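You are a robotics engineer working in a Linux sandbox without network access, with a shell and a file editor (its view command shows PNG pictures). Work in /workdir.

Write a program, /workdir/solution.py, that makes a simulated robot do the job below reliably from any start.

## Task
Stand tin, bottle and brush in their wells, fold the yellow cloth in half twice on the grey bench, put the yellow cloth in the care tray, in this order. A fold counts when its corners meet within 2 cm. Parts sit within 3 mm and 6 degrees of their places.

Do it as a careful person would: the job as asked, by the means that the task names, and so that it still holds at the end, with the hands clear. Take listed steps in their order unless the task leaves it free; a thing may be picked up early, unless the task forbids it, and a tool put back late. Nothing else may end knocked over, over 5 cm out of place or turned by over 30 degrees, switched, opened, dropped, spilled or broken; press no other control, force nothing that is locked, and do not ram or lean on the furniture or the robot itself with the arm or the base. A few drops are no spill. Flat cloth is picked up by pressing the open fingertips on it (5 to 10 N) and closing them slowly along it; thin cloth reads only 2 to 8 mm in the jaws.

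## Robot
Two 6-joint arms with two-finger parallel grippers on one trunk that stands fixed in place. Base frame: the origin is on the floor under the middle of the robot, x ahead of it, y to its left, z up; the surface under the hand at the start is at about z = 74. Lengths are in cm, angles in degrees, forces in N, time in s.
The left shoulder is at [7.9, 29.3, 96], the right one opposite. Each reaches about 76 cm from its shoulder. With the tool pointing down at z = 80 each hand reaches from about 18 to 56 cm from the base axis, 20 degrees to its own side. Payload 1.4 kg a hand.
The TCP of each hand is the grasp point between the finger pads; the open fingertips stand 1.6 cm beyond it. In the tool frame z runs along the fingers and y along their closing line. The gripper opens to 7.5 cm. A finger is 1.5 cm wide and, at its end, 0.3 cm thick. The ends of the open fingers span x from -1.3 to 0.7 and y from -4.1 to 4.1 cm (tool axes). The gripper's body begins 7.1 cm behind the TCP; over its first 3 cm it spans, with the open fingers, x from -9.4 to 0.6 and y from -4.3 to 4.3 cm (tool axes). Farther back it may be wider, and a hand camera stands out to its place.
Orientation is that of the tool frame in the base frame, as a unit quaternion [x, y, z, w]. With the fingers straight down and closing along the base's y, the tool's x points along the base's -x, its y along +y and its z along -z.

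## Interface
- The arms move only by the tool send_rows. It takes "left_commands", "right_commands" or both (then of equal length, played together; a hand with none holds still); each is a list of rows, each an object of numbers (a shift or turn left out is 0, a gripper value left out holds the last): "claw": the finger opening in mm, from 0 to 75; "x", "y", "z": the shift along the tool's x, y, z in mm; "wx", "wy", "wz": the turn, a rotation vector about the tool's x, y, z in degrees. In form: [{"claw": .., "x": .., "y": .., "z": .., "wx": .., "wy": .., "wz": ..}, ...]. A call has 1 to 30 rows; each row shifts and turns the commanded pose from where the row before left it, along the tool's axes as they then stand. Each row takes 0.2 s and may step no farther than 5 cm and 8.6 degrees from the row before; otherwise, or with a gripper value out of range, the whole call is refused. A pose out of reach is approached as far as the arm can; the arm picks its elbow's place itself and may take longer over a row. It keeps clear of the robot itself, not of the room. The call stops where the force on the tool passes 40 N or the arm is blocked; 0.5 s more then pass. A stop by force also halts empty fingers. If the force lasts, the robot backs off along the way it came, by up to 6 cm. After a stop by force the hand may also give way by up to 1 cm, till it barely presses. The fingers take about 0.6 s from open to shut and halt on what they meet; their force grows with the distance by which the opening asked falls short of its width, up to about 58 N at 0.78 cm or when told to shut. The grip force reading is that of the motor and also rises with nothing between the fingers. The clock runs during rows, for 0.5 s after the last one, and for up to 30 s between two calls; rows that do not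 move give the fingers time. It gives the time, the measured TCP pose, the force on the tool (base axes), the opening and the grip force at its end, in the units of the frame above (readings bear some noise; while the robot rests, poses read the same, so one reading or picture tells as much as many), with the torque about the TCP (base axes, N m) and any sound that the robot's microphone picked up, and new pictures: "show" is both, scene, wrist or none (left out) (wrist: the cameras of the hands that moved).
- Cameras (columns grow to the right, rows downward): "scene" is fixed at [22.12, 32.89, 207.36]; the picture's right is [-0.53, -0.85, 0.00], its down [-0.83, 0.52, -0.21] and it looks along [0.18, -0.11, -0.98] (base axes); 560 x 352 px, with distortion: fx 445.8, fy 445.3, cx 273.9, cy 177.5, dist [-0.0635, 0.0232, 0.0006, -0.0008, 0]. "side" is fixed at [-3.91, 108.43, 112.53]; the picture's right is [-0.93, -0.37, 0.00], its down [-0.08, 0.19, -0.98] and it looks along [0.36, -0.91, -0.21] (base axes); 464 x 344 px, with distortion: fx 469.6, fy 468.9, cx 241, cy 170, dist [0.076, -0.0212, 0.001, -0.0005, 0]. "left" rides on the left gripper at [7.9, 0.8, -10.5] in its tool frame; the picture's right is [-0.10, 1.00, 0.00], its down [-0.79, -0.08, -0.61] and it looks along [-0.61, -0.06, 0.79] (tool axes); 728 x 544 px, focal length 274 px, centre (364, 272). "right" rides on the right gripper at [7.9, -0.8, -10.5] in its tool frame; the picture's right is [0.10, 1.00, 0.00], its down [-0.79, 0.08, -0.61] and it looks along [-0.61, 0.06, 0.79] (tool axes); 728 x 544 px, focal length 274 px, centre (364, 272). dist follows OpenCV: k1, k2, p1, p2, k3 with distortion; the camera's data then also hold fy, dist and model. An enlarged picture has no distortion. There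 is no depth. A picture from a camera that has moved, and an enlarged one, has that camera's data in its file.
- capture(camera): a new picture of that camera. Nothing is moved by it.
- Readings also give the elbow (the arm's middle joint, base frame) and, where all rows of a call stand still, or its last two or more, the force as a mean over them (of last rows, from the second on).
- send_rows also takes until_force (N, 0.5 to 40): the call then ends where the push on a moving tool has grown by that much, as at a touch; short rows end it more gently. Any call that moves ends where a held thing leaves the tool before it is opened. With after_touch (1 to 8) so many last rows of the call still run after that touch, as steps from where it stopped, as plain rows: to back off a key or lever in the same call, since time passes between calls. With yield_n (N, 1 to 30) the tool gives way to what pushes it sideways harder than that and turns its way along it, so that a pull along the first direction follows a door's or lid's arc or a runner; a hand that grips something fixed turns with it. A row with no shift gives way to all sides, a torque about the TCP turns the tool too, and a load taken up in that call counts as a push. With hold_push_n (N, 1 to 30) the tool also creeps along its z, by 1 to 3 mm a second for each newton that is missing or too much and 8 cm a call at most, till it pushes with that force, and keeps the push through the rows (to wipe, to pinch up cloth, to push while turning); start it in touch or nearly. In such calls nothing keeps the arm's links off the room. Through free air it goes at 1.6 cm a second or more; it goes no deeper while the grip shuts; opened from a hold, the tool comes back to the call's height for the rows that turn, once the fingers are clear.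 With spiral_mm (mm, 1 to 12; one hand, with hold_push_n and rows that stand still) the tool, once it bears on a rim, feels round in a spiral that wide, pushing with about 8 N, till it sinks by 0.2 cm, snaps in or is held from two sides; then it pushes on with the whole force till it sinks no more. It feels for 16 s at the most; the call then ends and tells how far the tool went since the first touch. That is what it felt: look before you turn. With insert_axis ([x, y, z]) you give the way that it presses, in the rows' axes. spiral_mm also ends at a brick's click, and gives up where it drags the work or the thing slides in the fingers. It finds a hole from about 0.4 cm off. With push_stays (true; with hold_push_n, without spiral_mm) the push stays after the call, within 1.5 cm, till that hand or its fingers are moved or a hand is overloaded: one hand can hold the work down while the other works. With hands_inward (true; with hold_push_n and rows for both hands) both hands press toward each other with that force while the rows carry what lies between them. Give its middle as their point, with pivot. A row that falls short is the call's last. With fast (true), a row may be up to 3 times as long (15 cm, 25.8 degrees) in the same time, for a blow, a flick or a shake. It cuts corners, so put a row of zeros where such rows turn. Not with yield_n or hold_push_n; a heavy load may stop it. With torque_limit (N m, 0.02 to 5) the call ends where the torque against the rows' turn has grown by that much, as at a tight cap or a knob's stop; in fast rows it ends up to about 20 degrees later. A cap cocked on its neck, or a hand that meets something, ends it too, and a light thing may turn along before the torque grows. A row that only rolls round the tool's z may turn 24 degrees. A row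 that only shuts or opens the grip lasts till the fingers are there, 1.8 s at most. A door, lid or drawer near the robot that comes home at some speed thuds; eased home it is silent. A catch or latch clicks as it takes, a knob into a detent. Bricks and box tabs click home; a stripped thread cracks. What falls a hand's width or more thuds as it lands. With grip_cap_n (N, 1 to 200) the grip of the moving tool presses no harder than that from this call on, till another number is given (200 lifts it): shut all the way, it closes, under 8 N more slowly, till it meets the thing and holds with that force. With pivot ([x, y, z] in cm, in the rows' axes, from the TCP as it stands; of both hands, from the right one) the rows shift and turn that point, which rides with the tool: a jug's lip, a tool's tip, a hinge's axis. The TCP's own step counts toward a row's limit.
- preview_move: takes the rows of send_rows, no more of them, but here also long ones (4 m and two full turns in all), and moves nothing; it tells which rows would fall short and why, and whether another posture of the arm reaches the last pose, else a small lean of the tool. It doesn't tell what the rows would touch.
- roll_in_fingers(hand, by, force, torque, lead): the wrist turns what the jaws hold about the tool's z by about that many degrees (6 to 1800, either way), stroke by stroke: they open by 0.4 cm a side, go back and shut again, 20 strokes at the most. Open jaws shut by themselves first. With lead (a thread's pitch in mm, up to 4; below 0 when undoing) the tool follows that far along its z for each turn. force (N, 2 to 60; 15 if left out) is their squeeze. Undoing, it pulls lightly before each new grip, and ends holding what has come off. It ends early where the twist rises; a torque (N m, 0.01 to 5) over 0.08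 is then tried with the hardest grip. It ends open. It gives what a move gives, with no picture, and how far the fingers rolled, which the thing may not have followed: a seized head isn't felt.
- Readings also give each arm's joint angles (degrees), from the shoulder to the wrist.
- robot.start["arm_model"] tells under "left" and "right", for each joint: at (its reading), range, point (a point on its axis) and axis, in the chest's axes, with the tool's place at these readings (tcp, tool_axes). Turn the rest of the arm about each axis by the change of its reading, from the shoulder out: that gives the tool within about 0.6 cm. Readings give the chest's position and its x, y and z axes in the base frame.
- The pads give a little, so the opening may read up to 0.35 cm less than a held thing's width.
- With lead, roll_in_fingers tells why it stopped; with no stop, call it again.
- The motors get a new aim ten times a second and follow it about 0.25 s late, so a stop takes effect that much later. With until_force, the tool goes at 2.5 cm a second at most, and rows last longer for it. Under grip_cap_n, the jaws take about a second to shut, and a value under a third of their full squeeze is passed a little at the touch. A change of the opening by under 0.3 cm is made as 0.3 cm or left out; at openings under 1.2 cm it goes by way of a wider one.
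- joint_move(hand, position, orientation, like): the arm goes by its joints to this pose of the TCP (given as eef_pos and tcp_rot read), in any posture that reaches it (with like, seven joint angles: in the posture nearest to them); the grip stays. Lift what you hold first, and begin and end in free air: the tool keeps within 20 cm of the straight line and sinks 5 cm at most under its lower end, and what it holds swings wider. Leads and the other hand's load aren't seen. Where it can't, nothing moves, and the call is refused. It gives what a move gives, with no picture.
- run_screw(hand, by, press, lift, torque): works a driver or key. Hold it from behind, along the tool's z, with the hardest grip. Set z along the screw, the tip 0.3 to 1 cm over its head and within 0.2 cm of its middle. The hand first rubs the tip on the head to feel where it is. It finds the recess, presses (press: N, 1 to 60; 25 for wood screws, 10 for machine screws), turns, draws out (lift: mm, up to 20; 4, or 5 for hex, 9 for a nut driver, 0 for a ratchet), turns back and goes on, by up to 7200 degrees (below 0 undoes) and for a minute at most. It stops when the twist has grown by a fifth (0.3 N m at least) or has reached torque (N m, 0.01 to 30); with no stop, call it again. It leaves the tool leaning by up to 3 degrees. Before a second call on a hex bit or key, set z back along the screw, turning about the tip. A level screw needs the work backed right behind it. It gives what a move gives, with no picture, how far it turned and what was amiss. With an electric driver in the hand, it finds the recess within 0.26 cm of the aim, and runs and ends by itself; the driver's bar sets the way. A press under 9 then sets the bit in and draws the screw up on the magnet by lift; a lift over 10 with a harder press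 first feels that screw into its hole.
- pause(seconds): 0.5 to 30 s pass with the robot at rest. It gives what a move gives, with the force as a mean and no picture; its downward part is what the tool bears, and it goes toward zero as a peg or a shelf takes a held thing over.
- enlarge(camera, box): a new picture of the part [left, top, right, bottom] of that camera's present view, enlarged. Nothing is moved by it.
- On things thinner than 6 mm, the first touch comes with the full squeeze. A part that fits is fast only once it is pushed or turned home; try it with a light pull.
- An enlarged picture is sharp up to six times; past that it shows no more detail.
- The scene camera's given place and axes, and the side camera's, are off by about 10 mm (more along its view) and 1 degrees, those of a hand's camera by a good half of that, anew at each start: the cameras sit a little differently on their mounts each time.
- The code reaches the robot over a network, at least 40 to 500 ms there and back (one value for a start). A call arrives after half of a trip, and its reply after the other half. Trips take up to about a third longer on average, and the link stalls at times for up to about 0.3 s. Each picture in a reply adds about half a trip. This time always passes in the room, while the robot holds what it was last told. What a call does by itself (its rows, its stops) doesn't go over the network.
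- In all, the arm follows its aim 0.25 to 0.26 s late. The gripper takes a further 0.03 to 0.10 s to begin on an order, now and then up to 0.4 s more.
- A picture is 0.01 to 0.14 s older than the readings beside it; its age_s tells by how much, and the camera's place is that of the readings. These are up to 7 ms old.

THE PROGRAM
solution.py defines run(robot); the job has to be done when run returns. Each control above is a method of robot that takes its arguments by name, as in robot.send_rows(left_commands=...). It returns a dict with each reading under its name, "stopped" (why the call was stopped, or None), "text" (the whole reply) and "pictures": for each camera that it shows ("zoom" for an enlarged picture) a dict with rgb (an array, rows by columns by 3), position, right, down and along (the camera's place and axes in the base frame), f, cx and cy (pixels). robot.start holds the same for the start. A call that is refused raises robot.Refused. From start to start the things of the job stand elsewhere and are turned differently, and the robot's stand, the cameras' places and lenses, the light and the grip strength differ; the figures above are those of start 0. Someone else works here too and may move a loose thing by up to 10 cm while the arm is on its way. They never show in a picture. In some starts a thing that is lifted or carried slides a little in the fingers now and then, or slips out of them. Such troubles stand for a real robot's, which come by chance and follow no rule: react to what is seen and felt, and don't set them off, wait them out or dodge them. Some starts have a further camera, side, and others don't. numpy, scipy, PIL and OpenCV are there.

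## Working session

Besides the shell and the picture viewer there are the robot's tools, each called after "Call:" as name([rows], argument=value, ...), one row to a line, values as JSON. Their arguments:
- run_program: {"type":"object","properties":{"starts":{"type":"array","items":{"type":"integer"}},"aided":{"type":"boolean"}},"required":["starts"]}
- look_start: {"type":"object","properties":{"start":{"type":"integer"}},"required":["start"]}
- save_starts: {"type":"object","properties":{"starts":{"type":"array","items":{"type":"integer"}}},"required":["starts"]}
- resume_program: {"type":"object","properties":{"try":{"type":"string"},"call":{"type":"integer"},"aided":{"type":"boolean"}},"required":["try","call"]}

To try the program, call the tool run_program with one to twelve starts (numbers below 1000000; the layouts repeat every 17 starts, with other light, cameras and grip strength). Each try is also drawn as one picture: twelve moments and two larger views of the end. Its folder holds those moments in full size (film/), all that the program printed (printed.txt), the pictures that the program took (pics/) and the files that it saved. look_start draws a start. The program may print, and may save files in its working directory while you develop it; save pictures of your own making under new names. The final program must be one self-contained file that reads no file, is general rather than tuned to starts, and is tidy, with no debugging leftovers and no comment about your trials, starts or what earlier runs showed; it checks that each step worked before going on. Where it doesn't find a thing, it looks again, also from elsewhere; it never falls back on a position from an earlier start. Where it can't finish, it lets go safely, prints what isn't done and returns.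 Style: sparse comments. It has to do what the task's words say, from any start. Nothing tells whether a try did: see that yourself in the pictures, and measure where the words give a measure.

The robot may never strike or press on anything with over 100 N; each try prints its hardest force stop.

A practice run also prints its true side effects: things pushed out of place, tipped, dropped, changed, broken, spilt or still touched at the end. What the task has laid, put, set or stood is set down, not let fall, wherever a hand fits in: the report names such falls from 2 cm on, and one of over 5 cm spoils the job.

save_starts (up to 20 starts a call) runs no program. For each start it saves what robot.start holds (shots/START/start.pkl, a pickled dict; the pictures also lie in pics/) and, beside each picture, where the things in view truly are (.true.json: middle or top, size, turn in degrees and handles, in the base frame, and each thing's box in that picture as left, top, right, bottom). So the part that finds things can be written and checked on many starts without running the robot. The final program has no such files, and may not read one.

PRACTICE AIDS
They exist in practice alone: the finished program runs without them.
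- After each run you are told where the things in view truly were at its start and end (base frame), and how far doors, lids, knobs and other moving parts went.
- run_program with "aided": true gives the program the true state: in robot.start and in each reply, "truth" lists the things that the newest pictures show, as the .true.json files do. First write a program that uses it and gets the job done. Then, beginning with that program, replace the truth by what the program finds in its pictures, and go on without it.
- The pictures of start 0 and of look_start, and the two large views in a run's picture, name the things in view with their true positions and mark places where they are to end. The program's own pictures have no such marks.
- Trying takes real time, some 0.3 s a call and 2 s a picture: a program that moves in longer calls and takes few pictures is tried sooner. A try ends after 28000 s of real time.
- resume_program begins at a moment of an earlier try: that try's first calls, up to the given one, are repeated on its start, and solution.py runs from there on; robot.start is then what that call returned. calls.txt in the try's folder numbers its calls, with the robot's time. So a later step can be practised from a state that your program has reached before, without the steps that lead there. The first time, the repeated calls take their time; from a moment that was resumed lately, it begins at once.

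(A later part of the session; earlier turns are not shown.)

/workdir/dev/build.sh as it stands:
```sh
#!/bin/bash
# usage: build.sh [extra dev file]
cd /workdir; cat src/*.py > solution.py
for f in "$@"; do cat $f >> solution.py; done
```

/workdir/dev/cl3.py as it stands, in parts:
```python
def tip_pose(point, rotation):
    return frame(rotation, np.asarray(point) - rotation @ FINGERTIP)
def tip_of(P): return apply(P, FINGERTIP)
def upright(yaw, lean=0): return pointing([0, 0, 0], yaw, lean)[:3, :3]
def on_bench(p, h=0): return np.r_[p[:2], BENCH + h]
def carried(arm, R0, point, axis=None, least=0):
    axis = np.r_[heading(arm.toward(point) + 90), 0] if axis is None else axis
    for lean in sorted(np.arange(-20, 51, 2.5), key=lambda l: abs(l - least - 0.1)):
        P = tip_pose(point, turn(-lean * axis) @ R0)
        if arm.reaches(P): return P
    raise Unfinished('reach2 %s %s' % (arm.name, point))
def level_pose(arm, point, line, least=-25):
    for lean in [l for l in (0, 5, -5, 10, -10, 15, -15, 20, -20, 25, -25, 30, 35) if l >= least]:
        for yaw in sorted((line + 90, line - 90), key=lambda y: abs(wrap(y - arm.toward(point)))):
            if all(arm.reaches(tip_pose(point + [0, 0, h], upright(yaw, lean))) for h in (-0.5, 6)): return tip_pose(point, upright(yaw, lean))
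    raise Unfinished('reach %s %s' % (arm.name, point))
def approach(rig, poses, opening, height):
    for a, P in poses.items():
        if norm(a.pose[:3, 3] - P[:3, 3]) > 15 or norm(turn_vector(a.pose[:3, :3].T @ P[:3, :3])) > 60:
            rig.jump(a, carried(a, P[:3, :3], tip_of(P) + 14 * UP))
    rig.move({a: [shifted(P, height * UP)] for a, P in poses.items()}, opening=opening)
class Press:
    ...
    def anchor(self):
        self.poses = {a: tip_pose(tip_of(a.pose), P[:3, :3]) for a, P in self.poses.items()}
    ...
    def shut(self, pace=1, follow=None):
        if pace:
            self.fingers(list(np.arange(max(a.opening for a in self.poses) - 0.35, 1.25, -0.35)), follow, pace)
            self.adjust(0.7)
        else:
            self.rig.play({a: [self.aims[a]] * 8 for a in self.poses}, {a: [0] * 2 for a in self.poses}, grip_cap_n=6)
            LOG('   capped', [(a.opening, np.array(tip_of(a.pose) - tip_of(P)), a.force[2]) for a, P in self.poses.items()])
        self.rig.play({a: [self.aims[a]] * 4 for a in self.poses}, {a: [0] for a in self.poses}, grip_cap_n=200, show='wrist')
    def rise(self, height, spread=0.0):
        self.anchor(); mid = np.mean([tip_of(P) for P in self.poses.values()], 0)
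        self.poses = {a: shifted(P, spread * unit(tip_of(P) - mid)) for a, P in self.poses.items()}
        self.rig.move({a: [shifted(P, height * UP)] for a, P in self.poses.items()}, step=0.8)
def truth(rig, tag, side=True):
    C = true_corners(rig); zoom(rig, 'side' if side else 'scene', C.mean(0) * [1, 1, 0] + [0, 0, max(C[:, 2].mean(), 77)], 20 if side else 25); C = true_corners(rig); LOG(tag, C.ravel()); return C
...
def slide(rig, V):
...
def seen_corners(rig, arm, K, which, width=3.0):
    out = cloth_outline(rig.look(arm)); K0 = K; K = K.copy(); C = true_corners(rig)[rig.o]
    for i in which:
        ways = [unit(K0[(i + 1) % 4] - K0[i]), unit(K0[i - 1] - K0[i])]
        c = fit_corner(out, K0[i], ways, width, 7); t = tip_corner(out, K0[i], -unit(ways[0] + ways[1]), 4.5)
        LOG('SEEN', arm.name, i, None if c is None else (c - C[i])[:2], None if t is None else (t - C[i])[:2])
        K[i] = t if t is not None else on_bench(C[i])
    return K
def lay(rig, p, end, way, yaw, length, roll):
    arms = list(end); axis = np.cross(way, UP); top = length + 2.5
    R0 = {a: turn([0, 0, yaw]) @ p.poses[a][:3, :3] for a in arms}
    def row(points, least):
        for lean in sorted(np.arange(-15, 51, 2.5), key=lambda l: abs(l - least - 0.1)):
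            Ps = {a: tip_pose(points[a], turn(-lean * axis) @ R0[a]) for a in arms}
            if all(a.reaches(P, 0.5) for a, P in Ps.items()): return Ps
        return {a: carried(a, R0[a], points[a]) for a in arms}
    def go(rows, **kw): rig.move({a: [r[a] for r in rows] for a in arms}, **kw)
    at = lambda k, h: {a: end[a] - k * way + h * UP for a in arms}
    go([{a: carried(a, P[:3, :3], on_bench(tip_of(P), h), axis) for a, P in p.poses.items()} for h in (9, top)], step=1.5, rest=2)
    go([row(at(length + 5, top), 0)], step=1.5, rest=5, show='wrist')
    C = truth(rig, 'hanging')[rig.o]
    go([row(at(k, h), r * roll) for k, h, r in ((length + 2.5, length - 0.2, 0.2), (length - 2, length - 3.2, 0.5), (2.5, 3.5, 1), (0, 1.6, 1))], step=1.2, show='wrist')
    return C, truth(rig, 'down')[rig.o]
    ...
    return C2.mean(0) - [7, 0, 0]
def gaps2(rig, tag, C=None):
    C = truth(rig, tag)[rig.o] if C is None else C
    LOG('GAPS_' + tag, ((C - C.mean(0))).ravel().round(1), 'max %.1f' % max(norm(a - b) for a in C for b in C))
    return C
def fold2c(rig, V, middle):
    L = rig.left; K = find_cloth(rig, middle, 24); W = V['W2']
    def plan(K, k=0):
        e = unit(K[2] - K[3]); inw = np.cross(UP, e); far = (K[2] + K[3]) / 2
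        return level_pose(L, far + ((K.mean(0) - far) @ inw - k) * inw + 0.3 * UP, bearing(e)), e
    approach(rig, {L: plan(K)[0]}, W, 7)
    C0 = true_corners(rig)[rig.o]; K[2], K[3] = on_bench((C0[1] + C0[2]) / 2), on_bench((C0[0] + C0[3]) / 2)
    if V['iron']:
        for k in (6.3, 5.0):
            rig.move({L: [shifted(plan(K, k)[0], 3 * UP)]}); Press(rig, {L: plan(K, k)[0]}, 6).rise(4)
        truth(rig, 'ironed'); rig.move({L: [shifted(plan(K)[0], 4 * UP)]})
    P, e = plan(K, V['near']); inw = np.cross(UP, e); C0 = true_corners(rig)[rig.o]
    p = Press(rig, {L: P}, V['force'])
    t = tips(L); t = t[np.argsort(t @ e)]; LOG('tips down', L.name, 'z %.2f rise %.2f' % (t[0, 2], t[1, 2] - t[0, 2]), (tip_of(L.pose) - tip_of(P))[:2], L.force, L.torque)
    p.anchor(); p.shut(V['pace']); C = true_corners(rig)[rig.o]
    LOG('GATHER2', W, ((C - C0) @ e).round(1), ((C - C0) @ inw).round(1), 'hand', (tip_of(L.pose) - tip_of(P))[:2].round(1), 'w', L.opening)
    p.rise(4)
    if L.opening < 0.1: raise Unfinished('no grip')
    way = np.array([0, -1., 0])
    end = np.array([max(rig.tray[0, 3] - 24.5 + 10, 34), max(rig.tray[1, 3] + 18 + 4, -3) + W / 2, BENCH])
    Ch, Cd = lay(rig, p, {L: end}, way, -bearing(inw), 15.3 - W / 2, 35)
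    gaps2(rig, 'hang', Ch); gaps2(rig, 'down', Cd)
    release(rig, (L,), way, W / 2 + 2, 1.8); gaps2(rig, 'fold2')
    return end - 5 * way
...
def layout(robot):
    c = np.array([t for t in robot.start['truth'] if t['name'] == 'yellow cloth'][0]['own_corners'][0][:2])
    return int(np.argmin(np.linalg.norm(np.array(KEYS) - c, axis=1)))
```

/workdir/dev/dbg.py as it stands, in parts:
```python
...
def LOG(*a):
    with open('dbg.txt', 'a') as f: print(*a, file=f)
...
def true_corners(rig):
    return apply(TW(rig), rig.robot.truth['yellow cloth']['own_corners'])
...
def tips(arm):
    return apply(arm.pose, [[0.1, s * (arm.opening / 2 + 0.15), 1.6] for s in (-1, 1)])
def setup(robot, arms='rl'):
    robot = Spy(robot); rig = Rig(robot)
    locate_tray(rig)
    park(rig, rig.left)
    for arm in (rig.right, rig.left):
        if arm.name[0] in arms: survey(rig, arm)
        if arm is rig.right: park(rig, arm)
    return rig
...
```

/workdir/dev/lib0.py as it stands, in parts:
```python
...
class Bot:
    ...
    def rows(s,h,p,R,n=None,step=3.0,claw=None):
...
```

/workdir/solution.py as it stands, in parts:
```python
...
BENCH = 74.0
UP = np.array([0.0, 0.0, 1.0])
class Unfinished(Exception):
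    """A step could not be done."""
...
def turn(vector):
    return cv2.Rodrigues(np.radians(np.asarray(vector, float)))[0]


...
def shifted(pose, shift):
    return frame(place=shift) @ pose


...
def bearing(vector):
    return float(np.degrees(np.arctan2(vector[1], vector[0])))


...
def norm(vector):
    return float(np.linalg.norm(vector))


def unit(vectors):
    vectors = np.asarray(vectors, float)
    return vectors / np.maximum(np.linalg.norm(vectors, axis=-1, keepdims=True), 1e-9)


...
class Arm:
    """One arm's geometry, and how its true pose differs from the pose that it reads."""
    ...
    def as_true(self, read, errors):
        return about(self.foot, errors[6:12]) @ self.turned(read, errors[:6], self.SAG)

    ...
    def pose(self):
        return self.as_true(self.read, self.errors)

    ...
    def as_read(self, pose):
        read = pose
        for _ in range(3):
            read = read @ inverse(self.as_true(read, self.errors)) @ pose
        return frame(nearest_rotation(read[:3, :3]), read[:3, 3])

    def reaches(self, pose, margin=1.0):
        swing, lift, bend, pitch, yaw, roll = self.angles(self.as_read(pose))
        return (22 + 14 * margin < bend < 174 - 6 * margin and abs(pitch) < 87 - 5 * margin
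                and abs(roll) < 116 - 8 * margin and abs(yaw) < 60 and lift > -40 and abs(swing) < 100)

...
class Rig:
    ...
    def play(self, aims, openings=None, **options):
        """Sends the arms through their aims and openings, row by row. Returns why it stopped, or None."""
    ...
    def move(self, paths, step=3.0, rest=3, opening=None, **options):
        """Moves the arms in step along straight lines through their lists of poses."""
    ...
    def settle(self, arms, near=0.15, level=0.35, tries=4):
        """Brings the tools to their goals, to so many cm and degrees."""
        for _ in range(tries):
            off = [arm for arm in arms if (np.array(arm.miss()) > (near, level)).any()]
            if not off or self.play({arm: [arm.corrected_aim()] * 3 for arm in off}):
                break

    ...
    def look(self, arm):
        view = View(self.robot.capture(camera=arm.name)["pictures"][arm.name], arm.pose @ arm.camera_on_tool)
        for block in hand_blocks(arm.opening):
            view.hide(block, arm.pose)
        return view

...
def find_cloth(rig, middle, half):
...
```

View /workdir/t.png

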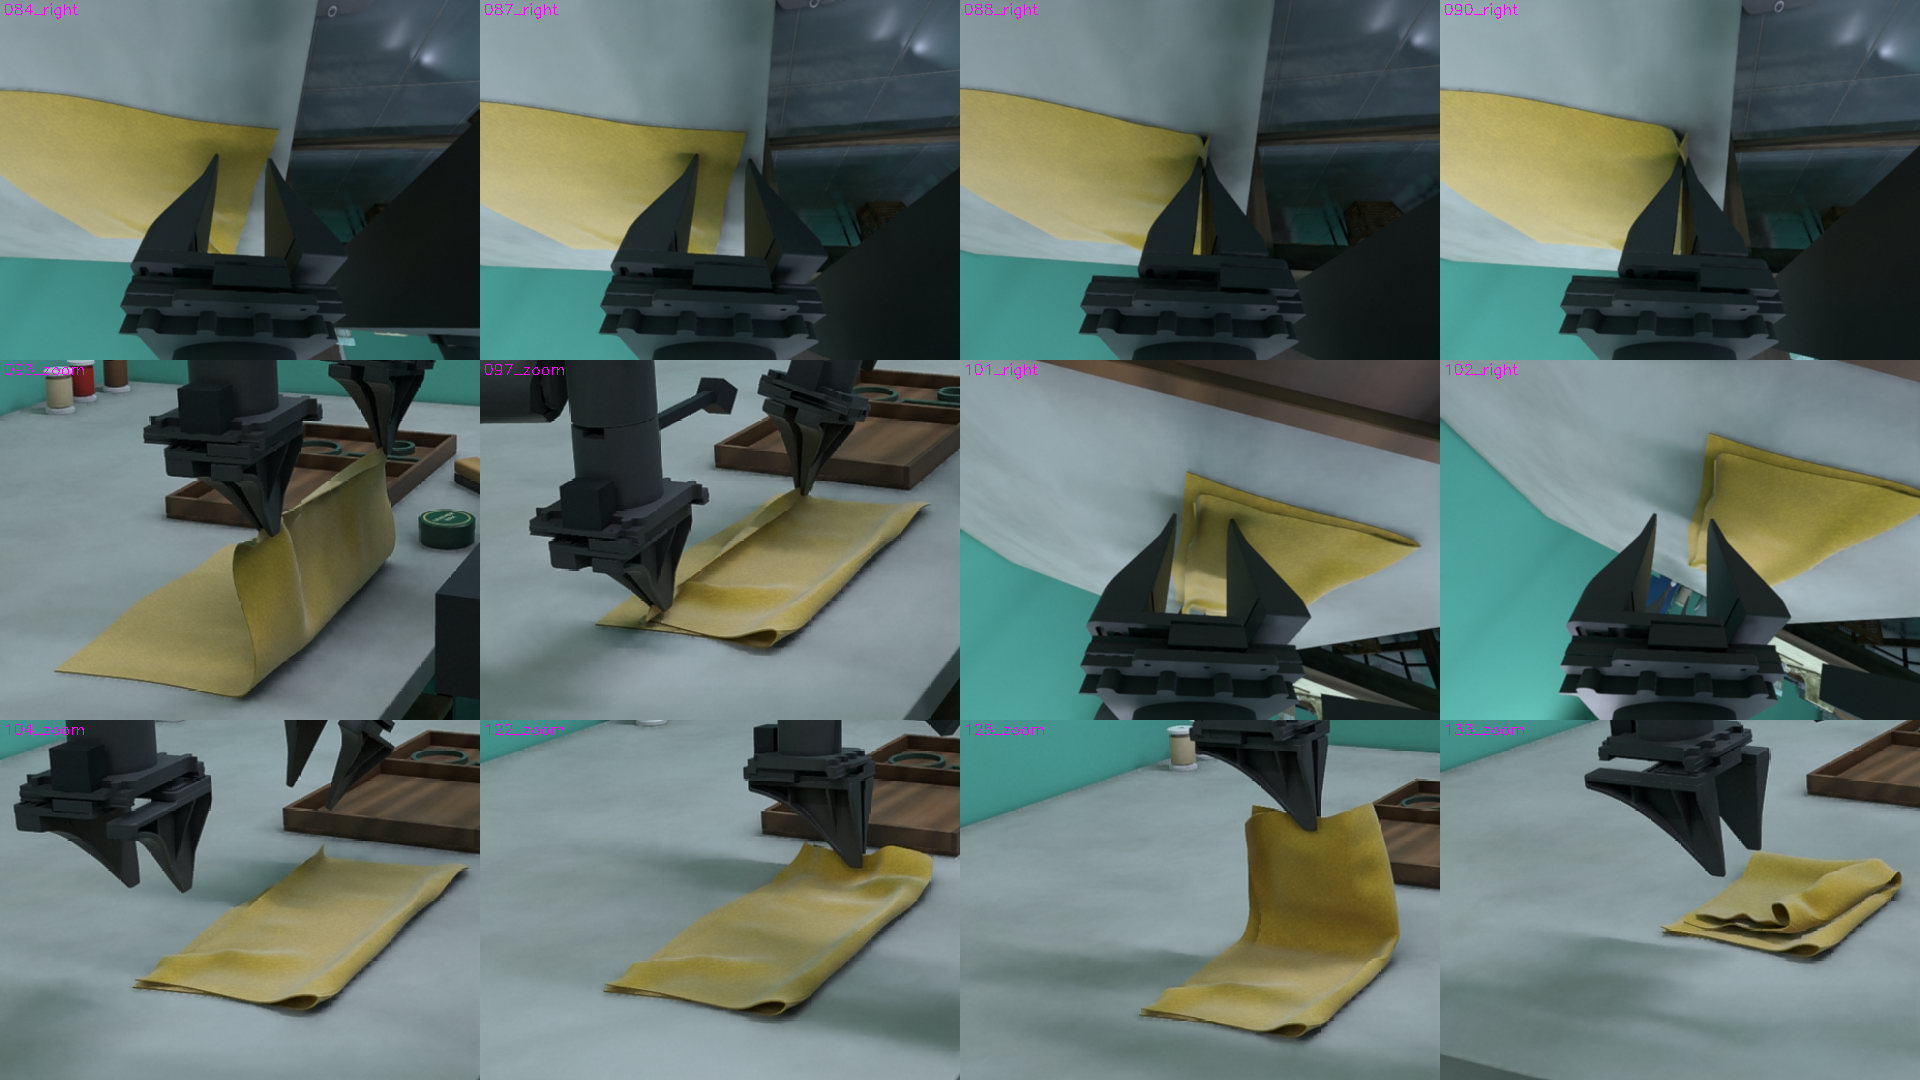

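```bash
cd /workdir && python3 - <<'EOF'
s = open('dev/cl3.py').read()
a = s.index('def lay('); b = s.index('KEYS =')
gaps2 = s[s.index('def gaps2'):s.index('def fold2c')]
open('dev/base.py', 'w').write(s[:a] + gaps2 + s[b:])
EOF
cat > dev/cl4.py <<'EOF'
def scoop_pose(arm, edge, inw, S, least=-25):
    mid = on_bench(edge, S['rise'] / 2) + (S['depth'] - S['gap']) / 2 * inw
    R = level_pose(arm, mid, bearing(inw), least)[:3, :3]
    return tip_pose(mid, turn(np.degrees(S['rise'] / (S['depth'] + S['gap'])) * np.cross(inw, UP)) @ R)
def together(R0, points, axis, least=0):
    for lean in sorted(np.arange(-40, 41, 2.5), key=lambda l: abs(l - least - 0.1)):
        Ps = {a: tip_pose(points[a], turn(-lean * axis) @ R0[a]) for a in R0}
        if all(a.reaches(P, 0.5) for a, P in Ps.items()): return Ps
    return {a: carried(a, R0[a], points[a]) for a in R0}
def go(rig, rows, **kw): return rig.move({a: [r[a] for r in rows] for a in rows[0]}, **kw)
def rel(C, ref, way): return np.array([(C - ref) @ way, (C - ref) @ np.cross(UP, way), C[..., 2] - BENCH]).T.ravel().round(1)
def let_go(rig, arms, way, V):
    W = V['open']; ws = [1.3] + list(np.arange(1.8, W + 0.1, 0.5))
    rig.play({a: [shifted(a.aim, -V['rfollow'] * w / 2 * way) for w in ws + ws[-1:] * 3] for a in arms}, {a: ws for a in arms}, show='wrist')
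    for a in arms: a.goal = a.as_read(shifted(a.as_true(a.goal, a.errors), -V['rfollow'] * W / 2 * way))
    if V.get('wipe'): rig.move({a: [shifted(a.as_true(a.goal, a.errors), -V['wipe'] * way)] for a in arms}, step=0.8, rest=0)
    rig.move({a: [carried(a, a.pose[:3, :3], on_bench(tip_of(a.as_true(a.goal, a.errors)), 8))] for a in arms}, step=1.0, show='wrist')
def fold1z(rig, V, K):
    L, R = arms = rig.left, rig.right; S = V['S1']; inset = S['inset']
    def plan(K):
        e = unit(K[1] - K[0]); inw = np.cross(UP, e)
        return {L: scoop_pose(L, K[0] + inset * e, inw, S, 10), R: scoop_pose(R, K[1] - inset * e, inw, S, 10)}, e, inw
    for attempt in range(3):
        approach(rig, plan(K)[0], S['depth'] + S['gap'], 5)
        K = seen_corners(rig, L, K, (0,)); K = seen_corners(rig, R, K, (1,))
        poses, e, inw = plan(K); C0 = true_corners(rig)[rig.o]
        p = Press(rig, poses, S['force'])
        for a, c in zip(arms, C0):
            t = tips(a); t = t[np.argsort(t @ inw)]; LOG('tips down', a.name, 'lean %.0f' % np.degrees(np.arccos(-poses[a][2, 2])), ((t - c) @ inw).round(2), t[:, 2], a.force)
        p.anchor(); p.shut(S['pace'], S['follow'] * 0.175 * inw)
        side = {a: (c - tip_of(a.pose)) @ np.cross(UP, inw) for a, c in zip(arms, C0)}
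        p.rise(4, 0.15); C = truth(rig, 'lift')[rig.o]
        LOG('TAKE1', attempt, 'w', L.opening, R.opening, [rel(C[i], tip_of(a.pose), inw) for i, a in enumerate(arms)])
        if min(L.opening, R.opening) > 0.09: break
        rig.move({a: [shifted(P, 1.2 * UP)] for a, P in p.poses.items()}); let_go(rig, arms, inw, dict(open=4, rfollow=0))
    else: raise Unfinished('no grip')
    line = tip_of(p.poses[L]) - tip_of(p.poses[R]); span = norm(line[:2]); way = np.array([1., 0, 0]); axis = np.cross(UP, way)
    X = max(rig.tray[0, 3] - 24.5 + 3, 28); Y = max(rig.tray[1, 3] + 18 + 3, -2) + 15
    R0 = {a: turn([0, 0, 90 - bearing(line)]) @ p.poses[a][:3, :3] for a in arms}
    start = {a: np.array([X, Y + a.side * span / 2, BENCH]) for a in arms}; n = V['hang']
    at = lambda base, k, h, lean=0: together(R0, {a: base[a] + k * way + h * UP for a in arms}, axis, lean)
    if V['z']:
        go(rig, [at(start, 6, 14), at(start, 6, 24), at(start, -3, n + 2.5)], step=1.5, rest=6, show='wrist')
        C = truth(rig, 'hang')[rig.o]; LOG('HANG', [(tip_of(a.pose)[2] - C[3 - i, 2]).round(1) for i, a in enumerate(arms)])
        go(rig, [at(start, -1, n - 0.2), at(start, 3.5, n - 3), at(start, 17, n - 14.5)], step=1.2, show='wrist')
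    else:
        go(rig, [at(start, 5, 10), at(start, 10, 13)], step=1.2, show='wrist'); way = -way
    C = truth(rig, 'half')[rig.o]; F = {L: C[3], R: C[2]}; across = unit((F[L] - F[R]) * [1, 1, 0]); middle = on_bench((F[L] + F[R]) / 2)
    R0 = {a: turn([0, 0, bearing(across) - 90]) @ R0[a] for a in arms}; way = np.cross(across, UP) * way[0]
    end = {a: middle + across * (a.side * span / 2 - (side[L] + side[R]) / 2) + V['hem'] * way for a in arms}
    go(rig, [at(end, 9, 9.5), at(end, 3, 4), at(end, 0.5, V['h'] + 0.8), at(end, 0, V['h'])], step=1.0); rig.settle(arms, 0.15, 1.0, 2)
    Cd = truth(rig, 'down')[rig.o]
    let_go(rig, arms, way, V); C2 = truth(rig, 'fold1')[rig.o]
    LOG('GAPS1', 'down', rel(Cd[:2], Cd[[3, 2]], way), 'end', rel(C2[:2], C2[[3, 2]], way), 'lower', rel(C2[[3, 2]], C[[3, 2]], way))
    return on_bench(C2.mean(0)) + 7 * way
def fold2z(rig, V, middle):
    L = rig.left; K = find_cloth(rig, middle, 24); S = V['S2']; z = V['z2']
    C0 = true_corners(rig)[rig.o]; held, free = ((0, 3), (1, 2)) if z else ((1, 2), (0, 3))
    c = on_bench(C0[list(held)].mean(0)); inw = unit(on_bench(C0[list(free)].mean(0)) - c)
    e = np.cross(UP, inw); e *= np.sign(e @ (K.mean(0) - c))
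    P = scoop_pose(L, c + S['inset'] * e, inw, S)
    approach(rig, {L: P}, S['depth'] + S['gap'], 5); rig.look(L)
    p = Press(rig, {L: P}, S['force']); t = tips(L); t = t[np.argsort(t @ inw)]; LOG('tips down', ((t - c) @ inw).round(2), t[:, 2], L.force)
    p.anchor(); p.shut(S['pace'], S['follow'] * 0.175 * inw); side = (tip_of(L.pose) - c) @ e
    p.rise(4); C = truth(rig, 'lift2')[rig.o]; LOG('TAKE2', 'w', L.opening, rel(C[list(held)], tip_of(L.pose), inw))
    if L.opening < 0.1: raise Unfinished('no grip')
    way = np.array([0, -1., 0]) * (1 if z else -1); axis = np.cross(UP, way); n = V['hang']
    spin = turn([0, 0, bearing(way) - bearing(inw)]) if z else np.eye(3); R0 = {L: spin @ p.poses[L][:3, :3]}; e = spin @ e
    at = lambda base, k, h, lean=0: together(R0, {L: base + k * way + h * UP}, axis, lean)
    if z:
        start = np.array([max(rig.tray[0, 3] - 24.5 + 11, 36), max(rig.tray[1, 3] + 18 + 4, -3) + 15.5, BENCH])
        go(rig, [at(on_bench(tip_of(L.pose)), 6, 14), at(start, -2, 24), at(start, -3, n + 2.5)], step=1.5, rest=6, show='wrist')
        C = truth(rig, 'hang2')[rig.o]; LOG('HANG2', rel(C, tip_of(L.pose), way))
        go(rig, [at(start, -1, n - 0.2), at(start, 3.5, n - 3), at(start, 17, n - 14.5)], step=1.2, show='wrist')
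    else:
        way = inw; start = on_bench(tip_of(L.pose))
        go(rig, [at(start, 5, 8), at(start, 14, 13)], step=1.2, show='wrist'); way = -way
    C = truth(rig, 'half2')[rig.o]
    end = on_bench(C[list(free)].mean(0)) + side * e + V['hem2'] * way
    go(rig, [at(end, 9, 9.5), at(end, 3, 4.3), at(end, 0.5, V['h2'] + 0.8), at(end, 0, V['h2'])], step=1.0); rig.settle([L], 0.15, 1.0, 2)
    Cd = truth(rig, 'down2')[rig.o]
    let_go(rig, [L], way, dict(V, wipe=V['wipe2'])); C2 = truth(rig, 'fold2')[rig.o]; ref = C2[list(free)].mean(0); order = list(free + held)
    LOG('GAPS2', 'down', rel(Cd[order], ref, way), 'end', rel(C2[order], ref, way), 'max %.1f' % max(norm(a - b) for a in C2 for b in C2))
EOF
cat > dev/x10.py <<'EOF'
@guarded
def run(robot):
    k = layout(robot); rig = setup(robot); z = k % 3 != 2
    V = dict(S1=dict(depth=(3.4, 2.8)[k // 6 % 2], gap=0.7, rise=(0.12, 0.2)[k % 2], follow=1, inset=3.0, force=6, pace=1), z=z, hang=28.4, hem=1.9, h=(1.0, 1.8)[k // 3 % 2], open=4.0, rfollow=1 if z else 0, wipe=0 if z else 4,
             S2=dict(depth=3.4, gap=0.7, rise=0.35, follow=1, inset=(7.0, 5.5)[k // 6 % 2], force=6, pace=1), z2=k % 2 == 0, hem2=1.9, h2=1.6, wipe2=0 if k % 2 == 0 else 4)
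    LOG('V', V)
    K = slide(rig, V)
    m = fold1z(rig, V, K)
    fold2z(rig, V, m)
EOF
bash dev/build.sh dev/dbg.py dev/base.py dev/cl4.py dev/x10.py && python3 - <<'EOF'
import pickle, numpy as np
exec(open('/workdir/solution.py').read())
st = pickle.load(open('/workdir/shots/0/start.pkl', 'rb'))
L, R = Arm('left', st), Arm('right', st)
for X, Y in ((28, 13), (36, 22), (28, 22)):
    R0 = {L: upright(-90, 10), R: upright(90, 10)}
    for k, h in ((6, 14), (6, 24), (-3, 31), (-1, 28), (3.5, 25), (17, 14), (11, 9.5), (5, 4), (2, 1)):
        try:
            P = together(R0, {a: np.array([X + k, Y + a.side * 12.1, BENCH + h]) for a in (L, R)}, np.array([0, 1., 0]))
            print(X, Y, k, h, [P[a][:3, 2].round(2) for a in (L, R)])
        except Unfinished as e: print(X, Y, k, h, e)
EOF
```

```text
28 13 6 14 [array([ 0.  , -0.17, -0.98]), array([ 0.  ,  0.17, -0.98])]
28 13 6 24 [array([ 0.  , -0.17, -0.98]), array([ 0.  ,  0.17, -0.98])]
28 13 -3 31 [array([ 0.25, -0.17, -0.95]), array([ 0.25,  0.17, -0.95])]
28 13 -1 28 [array([ 0.09, -0.17, -0.98]), array([ 0.09,  0.17, -0.98])]
28 13 3.5 25 [array([ 0.  , -0.17, -0.98]), array([ 0.  ,  0.17, -0.98])]
28 13 17 14 [array([ 0.  , -0.17, -0.98]), array([ 0.  ,  0.17, -0.98])]
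28 13 11 9.5 [array([ 0.  , -0.17, -0.98]), array([ 0.  ,  0.17, -0.98])]
28 13 5 4 [array([ 0.  , -0.17, -0.98]), array([ 0.  ,  0.17, -0.98])]
28 13 2 1 [array([ 0.  , -0.17, -0.98]), array([ 0.  ,  0.17, -0.98])]
36 22 6 14 [array([ 0.25, -0.17, -0.95]), array([ 0.25,  0.17, -0.95])]
36 22 6 24 [array([ 0.49, -0.17, -0.85]), array([ 0.49,  0.17, -0.85])]
36 22 -3 31 [array([ 0.53, -0.17, -0.83]), array([ 0.53,  0.17, -0.83])]
36 22 -1 28 [array([ 0.45, -0.17, -0.87]), array([ 0.45,  0.17, -0.87])]
36 22 3.5 25 [array([ 0.45, -0.17, -0.87]), array([ 0.45,  0.17, -0.87])]
36 22 17 14 [array([ 0.56, -0.17, -0.81]), array([ 0.56,  0.17, -0.81])]
36 22 11 9.5 [array([ 0.34, -0.17, -0.93]), array([ 0.34,  0.17, -0.93])]
36 22 5 4 [array([ 0.04, -0.17, -0.98]), array([ 0.04,  0.17, -0.98])]
36 22 2 1 [array([ 0.  , -0.17, -0.98]), array([ 0.  ,  0.17, -0.98])]
28 22 6 14 [array([ 0.  , -0.17, -0.98]), array([ 0.  ,  0.17, -0.98])]
28 22 6 24 [array([ 0.25, -0.17, -0.95]), array([ 0.25,  0.17, -0.95])]
28 22 -3 31 [array([ 0.37, -0.09, -0.92]), array([ 0.11,  0.4 , -0.91])]
28 22 -1 28 [array([ 0.34, -0.17, -0.93]), array([ 0.34,  0.17, -0.93])]
28 22 3.5 25 [array([ 0.25, -0.17, -0.95]), array([ 0.25,  0.17, -0.95])]
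28 22 17 14 [array([ 0.34, -0.17, -0.93]), array([ 0.34,  0.17, -0.93])]
28 22 11 9.5 [array([ 0.04, -0.17, -0.98]), array([ 0.04,  0.17, -0.98])]
28 22 5 4 [array([ 0.  , -0.17, -0.98]), array([ 0.  ,  0.17, -0.98])]
28 22 2 1 [array([ 0.  , -0.17, -0.98]), array([ 0.  ,  0.17, -0.98])]
```

Call:
run_program(starts=[0,1,2,3,4,5,6,7,8,9,10,11], aided=true)

```text
start 0: the program ran to its end; ended at 176 s after 131 calls; force stops 0; side effects: none; picture: runs/017_start0/film.png
truly, at the start (base frame, cm): green wax tin middle [28.4, 0.7, 75.2], turned -108.0 degrees; wooden polishing brush middle [29.3, -17.4, 75.4], turned 47.0 degrees; leather cream bottle middle [30.2, -25.4, 77.4], turned -87.0 degrees; yellow cloth middle [41.6, 27.6, 74.1], its own corners [[28.5, 45.5, 74.1], [23.9, 15.6, 74.1], [53.9, 10.4, 74.1], [58.4, 40.3, 74.1]], 100% lying open; grey bench top [63.8, 0.3, 74.0], turned -90.0 degrees; care tray top [47.5, -7.0, 74.6], turned -90.0 degrees; wooden care tray middle [47.5, -14.2, 75.2], turned -90.0 degrees
truly, at the end (base frame, cm): green wax tin middle [28.4, 0.7, 75.2], turned -108.0 degrees; wooden polishing brush middle [29.3, -17.4, 75.4], turned 47.0 degrees; leather cream bottle middle [30.2, -25.4, 77.4], turned -87.0 degrees; yellow cloth middle [37.5, 16.1, 74.8], its own corners [[35.8, 22.9, 74.8], [36.0, 20.6, 74.1], [30.7, 25.7, 74.2], [40.9, 16.7, 74.3]], 28% lying open; grey bench top [63.8, 0.3, 74.0], turned -90.0 degrees; care tray top [47.5, -7.0, 74.6], turned -90.0 degrees; wooden care tray middle [47.5, -14.2, 75.2], turned -90.0 degrees

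start 1: the program ran to its end; ended at 184 s after 132 calls; force stops 0; side effects: none; picture: runs/017_start1/film.png
truly, at the start (base frame, cm): green wax tin middle [38.7, -9.0, 75.2], turned -86.0 degrees; wooden polishing brush middle [40.3, -30.0, 75.4], turned 2.0 degrees; leather cream bottle middle [38.3, -39.3, 77.4], turned -66.0 degrees; yellow cloth middle [53.2, 15.3, 74.1], its own corners [[37.3, 30.7, 74.1], [37.8, 0.5, 74.1], [68.2, 0.4, 74.1], [67.6, 30.7, 74.1]], 100% lying open; grey bench top [73.7, -9.7, 74.0], turned -90.0 degrees; care tray top [57.5, -17.0, 74.6], turned -90.0 degrees; wooden care tray middle [57.5, -24.2, 75.2], turned -90.0 degrees
truly, at the end (base frame, cm): green wax tin middle [38.7, -9.0, 75.2], turned -86.0 degrees; wooden polishing brush middle [40.3, -30.0, 75.4], turned 2.0 degrees; leather cream bottle middle [38.3, -39.3, 77.4], turned -66.0 degrees; yellow cloth middle [42.2, 20.8, 74.7], its own corners [[35.1, 27.4, 74.3], [36.7, 29.0, 75.5], [35.8, 26.9, 75.8], [36.3, 28.2, 74.1]], 27% lying open; grey bench top [73.7, -9.7, 74.0], turned -90.0 degrees; care tray top [57.5, -17.0, 74.6], turned -90.0 degrees; rolled leather strap middle [55.0, 20.3, 48.1], turned -90.0 degrees; wooden care tray middle [57.5, -24.2, 75.2], turned -90.0 degrees

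start 2: the program ran to its end; ended at 210 s after 133 calls; force stops 0; side effects: none; picture: runs/017_start2/film.png
truly, at the start (base frame, cm): green wax tin middle [35.9, -5.9, 75.2], turned -87.0 degrees; wooden polishing brush middle [34.9, -18.1, 75.4], turned 150.0 degrees; leather cream bottle middle [33.8, -34.1, 77.4], turned -108.0 degrees; yellow cloth middle [53.1, 21.5, 74.1], its own corners [[38.0, 37.8, 74.1], [36.9, 7.5, 74.1], [67.3, 5.8, 74.1], [68.4, 36.1, 74.1]], 100% lying open; grey bench top [68.7, -4.7, 74.0], turned -90.0 degrees; care tray top [52.5, -12.0, 74.6], turned -90.0 degrees; wooden care tray middle [52.5, -19.2, 75.2], turned -90.0 degrees
truly, at the end (base frame, cm): green wax tin middle [35.9, -5.9, 75.2], turned -87.0 degrees; wooden polishing brush middle [34.9, -18.1, 75.4], turned 150.0 degrees; leather cream bottle middle [33.8, -34.1, 77.4], turned -108.0 degrees; yellow cloth middle [36.8, 13.6, 75.2], its own corners [[38.9, 15.0, 74.5], [44.4, 17.5, 74.1], [41.5, 19.4, 74.1], [31.0, 16.5, 74.8]], 27% lying open; grey bench top [68.7, -4.7, 74.0], turned -90.0 degrees; care tray top [52.5, -12.0, 74.6], turned -90.0 degrees; wooden care tray middle [52.5, -19.2, 75.2], turned -90.0 degrees; brown mailer front wall middle [48.5, -4.7, 47.1], turned to 0.0 degrees (shut 90.0, open 0.0)
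truly, parts that move: brown mailer right front ear turns from 90 (shut) to 0 (open) degrees: -0 at the start, -0 to -0 on the way, -0 at the end; brown mailer front wall turns from 90 (shut) to 0 (open) degrees: 0 at the start, 0 to 0 on the way, 0 at the end

start 3: the program ran to its end; ended at 196 s after 131 calls; force stops 0; side effects: none; picture: runs/017_start3/film.png
truly, at the start (base frame, cm): green wax tin middle [37.1, -15.5, 75.2], turned -101.0 degrees; wooden polishing brush middle [39.1, -28.6, 75.4], turned -126.0 degrees; leather cream bottle middle [42.6, -36.1, 77.4], turned -73.0 degrees; yellow cloth middle [54.0, 18.8, 74.1], its own corners [[37.0, 33.1, 74.1], [39.7, 2.9, 74.1], [70.0, 5.0, 74.1], [67.3, 35.2, 74.1]], 100% lying open; grey bench top [73.7, -9.7, 74.0], turned -90.0 degrees; care tray top [57.5, -17.0, 74.6], turned -90.0 degrees; wooden care tray middle [57.5, -24.2, 75.2], turned -90.0 degrees
truly, at the end (base frame, cm): green wax tin middle [37.1, -15.5, 75.2], turned -101.0 degrees; wooden polishing brush middle [39.1, -28.6, 75.4], turned -126.0 degrees; leather cream bottle middle [42.6, -36.1, 77.4], turned -73.0 degrees; yellow cloth middle [40.4, 24.2, 74.7], its own corners [[34.5, 33.6, 74.7], [36.5, 26.5, 75.3], [29.9, 16.9, 72.1], [35.4, 34.0, 74.1]], 34% lying open; grey bench top [73.7, -9.7, 74.0], turned -90.0 degrees; care tray top [57.5, -17.0, 74.6], turned -90.0 degrees; wooden care tray middle [57.5, -24.2, 75.2], turned -90.0 degrees

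start 4: the program ran to its end; ended at 202 s after 126 calls; force stops 0; side effects: none; picture: runs/017_start4/film.png
truly, at the start (base frame, cm): green wax tin middle [39.8, -11.7, 75.2], turned -80.0 degrees; wooden polishing brush middle [40.3, -25.4, 75.4], turned -136.0 degrees; leather cream bottle middle [42.4, -36.7, 77.4], turned -73.0 degrees; yellow cloth middle [53.2, 19.4, 74.1], its own corners [[37.5, 35.1, 74.1], [37.6, 4.8, 74.1], [67.9, 4.3, 74.1], [67.9, 34.5, 74.1]], 100% lying open; grey bench top [73.7, -9.7, 74.0], turned -90.0 degrees; care tray top [57.5, -17.0, 74.6], turned -90.0 degrees; wooden care tray middle [57.5, -24.2, 75.2], turned -90.0 degrees
truly, at the end (base frame, cm): green wax tin middle [36.6, -16.7, 75.2], turned -80.0 degrees; wooden polishing brush middle [40.3, -25.4, 75.4], turned -136.0 degrees; leather cream bottle middle [42.4, -36.7, 77.4], turned -73.0 degrees; yellow cloth middle [50.9, 5.4, 75.5], its own corners [[45.7, 6.9, 75.0], [44.3, 9.9, 74.1], [48.1, 15.2, 74.2], [53.7, 5.1, 74.3]], 24% lying open; grey bench top [73.7, -9.7, 74.0], turned -90.0 degrees; care tray top [57.5, -17.0, 74.6], turned -90.0 degrees; rolled leather strap middle [55.0, 20.3, 48.1], turned -90.0 degrees; wooden care tray middle [57.5, -24.2, 75.2], turned -90.0 degrees; grey stiffener panel middle [62.2, 17.3, 38.2], turned -90.0 degrees

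start 5: the program ran to its end; ended at 162 s after 124 calls; force stops 0; side effects: none; picture: runs/017_start5/film.png
truly, at the start (base frame, cm): green wax tin middle [39.3, -16.3, 75.2], turned -105.0 degrees; wooden polishing brush middle [40.0, -29.9, 75.4], turned 47.0 degrees; leather cream bottle middle [40.9, -39.4, 77.4], turned -84.0 degrees; yellow cloth middle [54.2, 11.4, 74.1], its own corners [[38.5, 27.0, 74.1], [38.6, -3.2, 74.1], [69.0, -3.7, 74.1], [68.9, 26.6, 74.1]], 100% lying open; grey bench top [73.7, -9.7, 74.0], turned -90.0 degrees; care tray top [57.5, -17.0, 74.6], turned -90.0 degrees
truly, at the end (base frame, cm): green wax tin middle [39.3, -16.3, 75.2], turned -105.0 degrees; wooden polishing brush middle [40.0, -29.9, 75.4], turned 47.0 degrees; leather cream bottle middle [40.9, -39.4, 77.4], turned -84.0 degrees; yellow cloth middle [56.9, 20.3, 74.7], its own corners [[65.2, 28.0, 75.3], [59.5, 27.6, 74.4], [63.5, 9.9, 74.1], [63.1, 28.9, 74.1]], 32% lying open; grey bench top [73.7, -9.7, 74.0], turned -90.0 degrees; care tray top [57.5, -17.0, 74.6], turned -90.0 degrees; rolled leather strap middle [55.0, 20.3, 48.1], turned -90.0 degrees

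start 6: the program ran to its end; ended at 202 s after 128 calls; force stops 0; side effects: none; picture: runs/017_start6/film.png
truly, at the start (base frame, cm): green wax tin middle [35.3, -5.2, 75.2], turned -113.0 degrees; wooden polishing brush middle [34.1, -18.5, 75.4], turned -114.0 degrees; leather cream bottle middle [36.0, -28.0, 77.4], turned -86.0 degrees; yellow cloth middle [53.0, 25.0, 74.1], its own corners [[33.6, 35.8, 74.1], [42.0, 6.7, 74.1], [71.3, 14.5, 74.1], [63.0, 43.6, 74.1]], 100% lying open; grey bench top [68.8, 0.3, 74.0], turned -90.0 degrees; care tray top [52.5, -7.0, 74.6], turned -90.0 degrees; wooden care tray middle [52.5, -14.2, 75.2], turned -90.0 degrees
truly, at the end (base frame, cm): green wax tin middle [35.3, -5.2, 75.2], turned -113.0 degrees; wooden polishing brush middle [34.1, -18.5, 75.4], turned -114.0 degrees; leather cream bottle middle [36.0, -28.0, 77.4], turned -86.0 degrees; yellow cloth middle [44.8, 17.1, 74.8], its own corners [[39.7, 18.8, 74.5], [39.6, 19.4, 74.1], [40.4, 20.5, 74.1], [48.2, 21.3, 74.5]], 35% lying open; grey bench top [68.8, 0.3, 74.0], turned -90.0 degrees; care tray top [52.5, -7.0, 74.6], turned -90.0 degrees; rolled leather strap middle [50.0, 30.3, 48.1], turned -90.0 degrees; wooden care tray middle [52.5, -14.2, 75.2], turned -90.0 degrees

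start 7: the program ran to its end; ended at 168 s after 127 calls; force stops 0; side effects: none; picture: runs/017_start7/film.png
truly, at the start (base frame, cm): green wax tin middle [39.6, -16.5, 75.2], turned -90.0 degrees; wooden polishing brush middle [39.1, -28.1, 75.4], turned 129.0 degrees; leather cream bottle middle [39.2, -36.9, 77.4], turned -101.0 degrees; yellow cloth middle [55.9, 14.1, 74.1], its own corners [[36.8, 25.4, 74.1], [44.4, -3.9, 74.1], [74.0, 3.2, 74.1], [66.4, 32.5, 74.1]], 100% lying open; grey bench top [73.7, -9.7, 74.0], turned -90.0 degrees; care tray top [57.5, -17.0, 74.6], turned -90.0 degrees
truly, at the end (base frame, cm): green wax tin middle [39.6, -16.5, 75.2], turned -90.0 degrees; wooden polishing brush middle [39.1, -28.1, 75.4], turned 129.0 degrees; leather cream bottle middle [39.2, -36.9, 77.4], turned -101.0 degrees; yellow cloth middle [42.1, 18.1, 74.6], its own corners [[34.0, 23.4, 75.3], [36.5, 24.8, 75.6], [33.7, 23.0, 75.5], [34.9, 24.5, 74.1]], 27% lying open; grey bench top [73.7, -9.7, 74.0], turned -90.0 degrees; care tray top [57.5, -17.0, 74.6], turned -90.0 degrees; wooden care tray middle [57.5, -24.2, 75.2], turned -90.0 degrees

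start 8: the program ran to its end; ended at 206 s after 127 calls; force stops 0; side effects: none; picture: runs/017_start8/film.png
truly, at the start (base frame, cm): green wax tin middle [38.9, -13.2, 75.2], turned -73.0 degrees; wooden polishing brush middle [37.7, -28.7, 75.4], turned -7.0 degrees; leather cream bottle middle [41.9, -38.1, 77.4], turned -104.0 degrees; yellow cloth middle [50.4, 15.3, 74.1], its own corners [[33.3, 29.5, 74.1], [36.2, -0.6, 74.1], [66.5, 1.6, 74.1], [63.7, 31.7, 74.1]], 100% lying open; grey bench top [73.7, -9.7, 74.0], turned -90.0 degrees; care tray top [57.5, -17.0, 74.6], turned -90.0 degrees; wooden care tray middle [57.5, -24.2, 75.2], turned -90.0 degrees
truly, at the end (base frame, cm): green wax tin middle [38.9, -13.2, 75.2], turned -73.0 degrees; wooden polishing brush middle [37.7, -28.7, 75.4], turned -7.0 degrees; leather cream bottle middle [41.9, -38.1, 77.4], turned -104.0 degrees; yellow cloth middle [42.8, 4.2, 74.8], its own corners [[49.8, 10.6, 74.9], [49.4, 10.9, 74.1], [49.4, 13.5, 74.2], [43.4, 7.2, 74.5]], 28% lying open; grey bench top [73.7, -9.7, 74.0], turned -90.0 degrees; care tray top [57.5, -17.0, 74.6], turned -90.0 degrees; wooden care tray middle [57.5, -24.2, 75.2], turned -90.0 degrees

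start 9: the program ran to its end; ended at 234 s after 144 calls; force stops 0; side effects: none; picture: runs/017_start9/film.png
truly, at the start (base frame, cm): green wax tin middle [27.8, -16.7, 75.2], turned -108.0 degrees; wooden polishing brush middle [30.3, -30.4, 75.4], turned 147.0 degrees; leather cream bottle middle [28.3, -40.7, 77.4], turned -88.0 degrees; yellow cloth middle [46.8, 11.5, 74.1], its own corners [[34.3, 29.8, 74.1], [28.7, 0.1, 74.1], [58.5, -6.1, 74.1], [64.0, 23.6, 74.1]], 100% lying open; grey bench top [63.7, -14.7, 74.0], turned -90.0 degrees; care tray top [47.5, -22.0, 74.6], turned -90.0 degrees; wooden care tray middle [47.5, -29.2, 75.2], turned -90.0 degrees
truly, at the end (base frame, cm): green wax tin middle [27.8, -16.7, 75.2], turned -108.0 degrees; wooden polishing brush middle [30.3, -30.4, 75.4], turned 147.0 degrees; leather cream bottle middle [28.3, -40.7, 77.4], turned -88.0 degrees; yellow cloth middle [32.0, 22.3, 74.7], its own corners [[24.4, 28.1, 74.2], [25.9, 30.5, 75.1], [24.2, 28.0, 75.1], [25.3, 29.3, 74.1]], 27% lying open; grey bench top [63.7, -14.7, 74.0], turned -90.0 degrees; care tray top [47.5, -22.0, 74.6], turned -90.0 degrees; wooden care tray middle [47.5, -29.2, 75.2], turned -90.0 degrees; rolled leather strap middle [45.0, 15.3, 48.1], turned -90.0 degrees; glue brush middle [4.2, 65.6, 76.3], turned -170.0 degrees

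start 10: the program ran to its end; ended at 222 s after 144 calls; force stops 0; side effects: none; picture: runs/017_start10/film.png
truly, at the start (base frame, cm): green wax tin middle [32.2, -11.1, 75.2], turned -94.0 degrees; wooden polishing brush middle [33.9, -24.1, 75.4], turned 65.0 degrees; leather cream bottle middle [33.9, -32.2, 77.4], turned -118.0 degrees; yellow cloth middle [47.7, 21.5, 74.1], its own corners [[38.1, 41.4, 74.1], [28.2, 12.8, 74.1], [56.7, 2.4, 74.1], [66.6, 31.0, 74.1]], 100% lying open; grey bench top [68.7, -4.7, 74.0], turned -90.0 degrees; care tray top [52.5, -12.0, 74.6], turned -90.0 degrees; wooden care tray middle [52.5, -19.2, 75.2], turned -90.0 degrees
truly, at the end (base frame, cm): green wax tin middle [32.2, -11.1, 75.2], turned -94.0 degrees; wooden polishing brush middle [33.9, -24.1, 75.4], turned 65.0 degrees; leather cream bottle middle [33.9, -32.2, 77.4], turned -118.0 degrees; yellow cloth middle [42.9, 12.8, 75.4], its own corners [[36.9, 18.7, 75.0], [39.3, 20.4, 74.1], [35.9, 22.3, 74.1], [42.1, 16.2, 75.9]], 25% lying open; grey bench top [68.7, -4.7, 74.0], turned -90.0 degrees; care tray top [52.5, -12.0, 74.6], turned -90.0 degrees; wooden care tray middle [52.5, -19.2, 75.2], turned -90.0 degrees; brown mailer front wall middle [48.5, -4.7, 47.1], turned to 0.0 degrees (shut 90.0, open 0.0)
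truly, parts that move: brown mailer front wall turns from 90 (shut) to 0 (open) degrees: 0 at the start, 0 to 0 on the way, 0 at the end

start 11: the program ran to its end; ended at 192 s after 129 calls; force stops 0; side effects: none; picture: runs/017_start11/film.png
truly, at the start (base frame, cm): green wax tin middle [40.8, -14.8, 75.2], turned -110.0 degrees; wooden polishing brush middle [39.9, -28.7, 75.4], turned -38.0 degrees; leather cream bottle middle [39.5, -38.2, 77.4], turned -64.0 degrees; yellow cloth middle [56.2, 13.7, 74.1], its own corners [[39.7, 28.5, 74.1], [41.4, -1.7, 74.1], [71.8, -0.5, 74.1], [70.0, 29.7, 74.1]], 100% lying open; grey bench top [73.7, -9.7, 74.0], turned -90.0 degrees; care tray top [57.5, -17.0, 74.6], turned -90.0 degrees; wooden care tray middle [57.5, -24.2, 75.2], turned -90.0 degrees
truly, at the end (base frame, cm): green wax tin middle [40.8, -14.8, 75.2], turned -110.0 degrees; wooden polishing brush middle [39.9, -28.7, 75.4], turned -38.0 degrees; leather cream bottle middle [39.5, -38.2, 77.4], turned -64.0 degrees; yellow cloth middle [54.9, 19.3, 74.8], its own corners [[56.8, 27.3, 74.8], [56.5, 26.8, 75.5], [50.8, 9.5, 74.3], [61.4, 28.3, 74.1]], 27% lying open; grey bench top [73.7, -9.7, 74.0], turned -90.0 degrees; care tray top [57.5, -17.0, 74.6], turned -90.0 degrees; rolled leather strap middle [55.0, 20.3, 48.1], turned -90.0 degrees; wooden care tray middle [57.5, -24.2, 75.2], turned -90.0 degrees
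```

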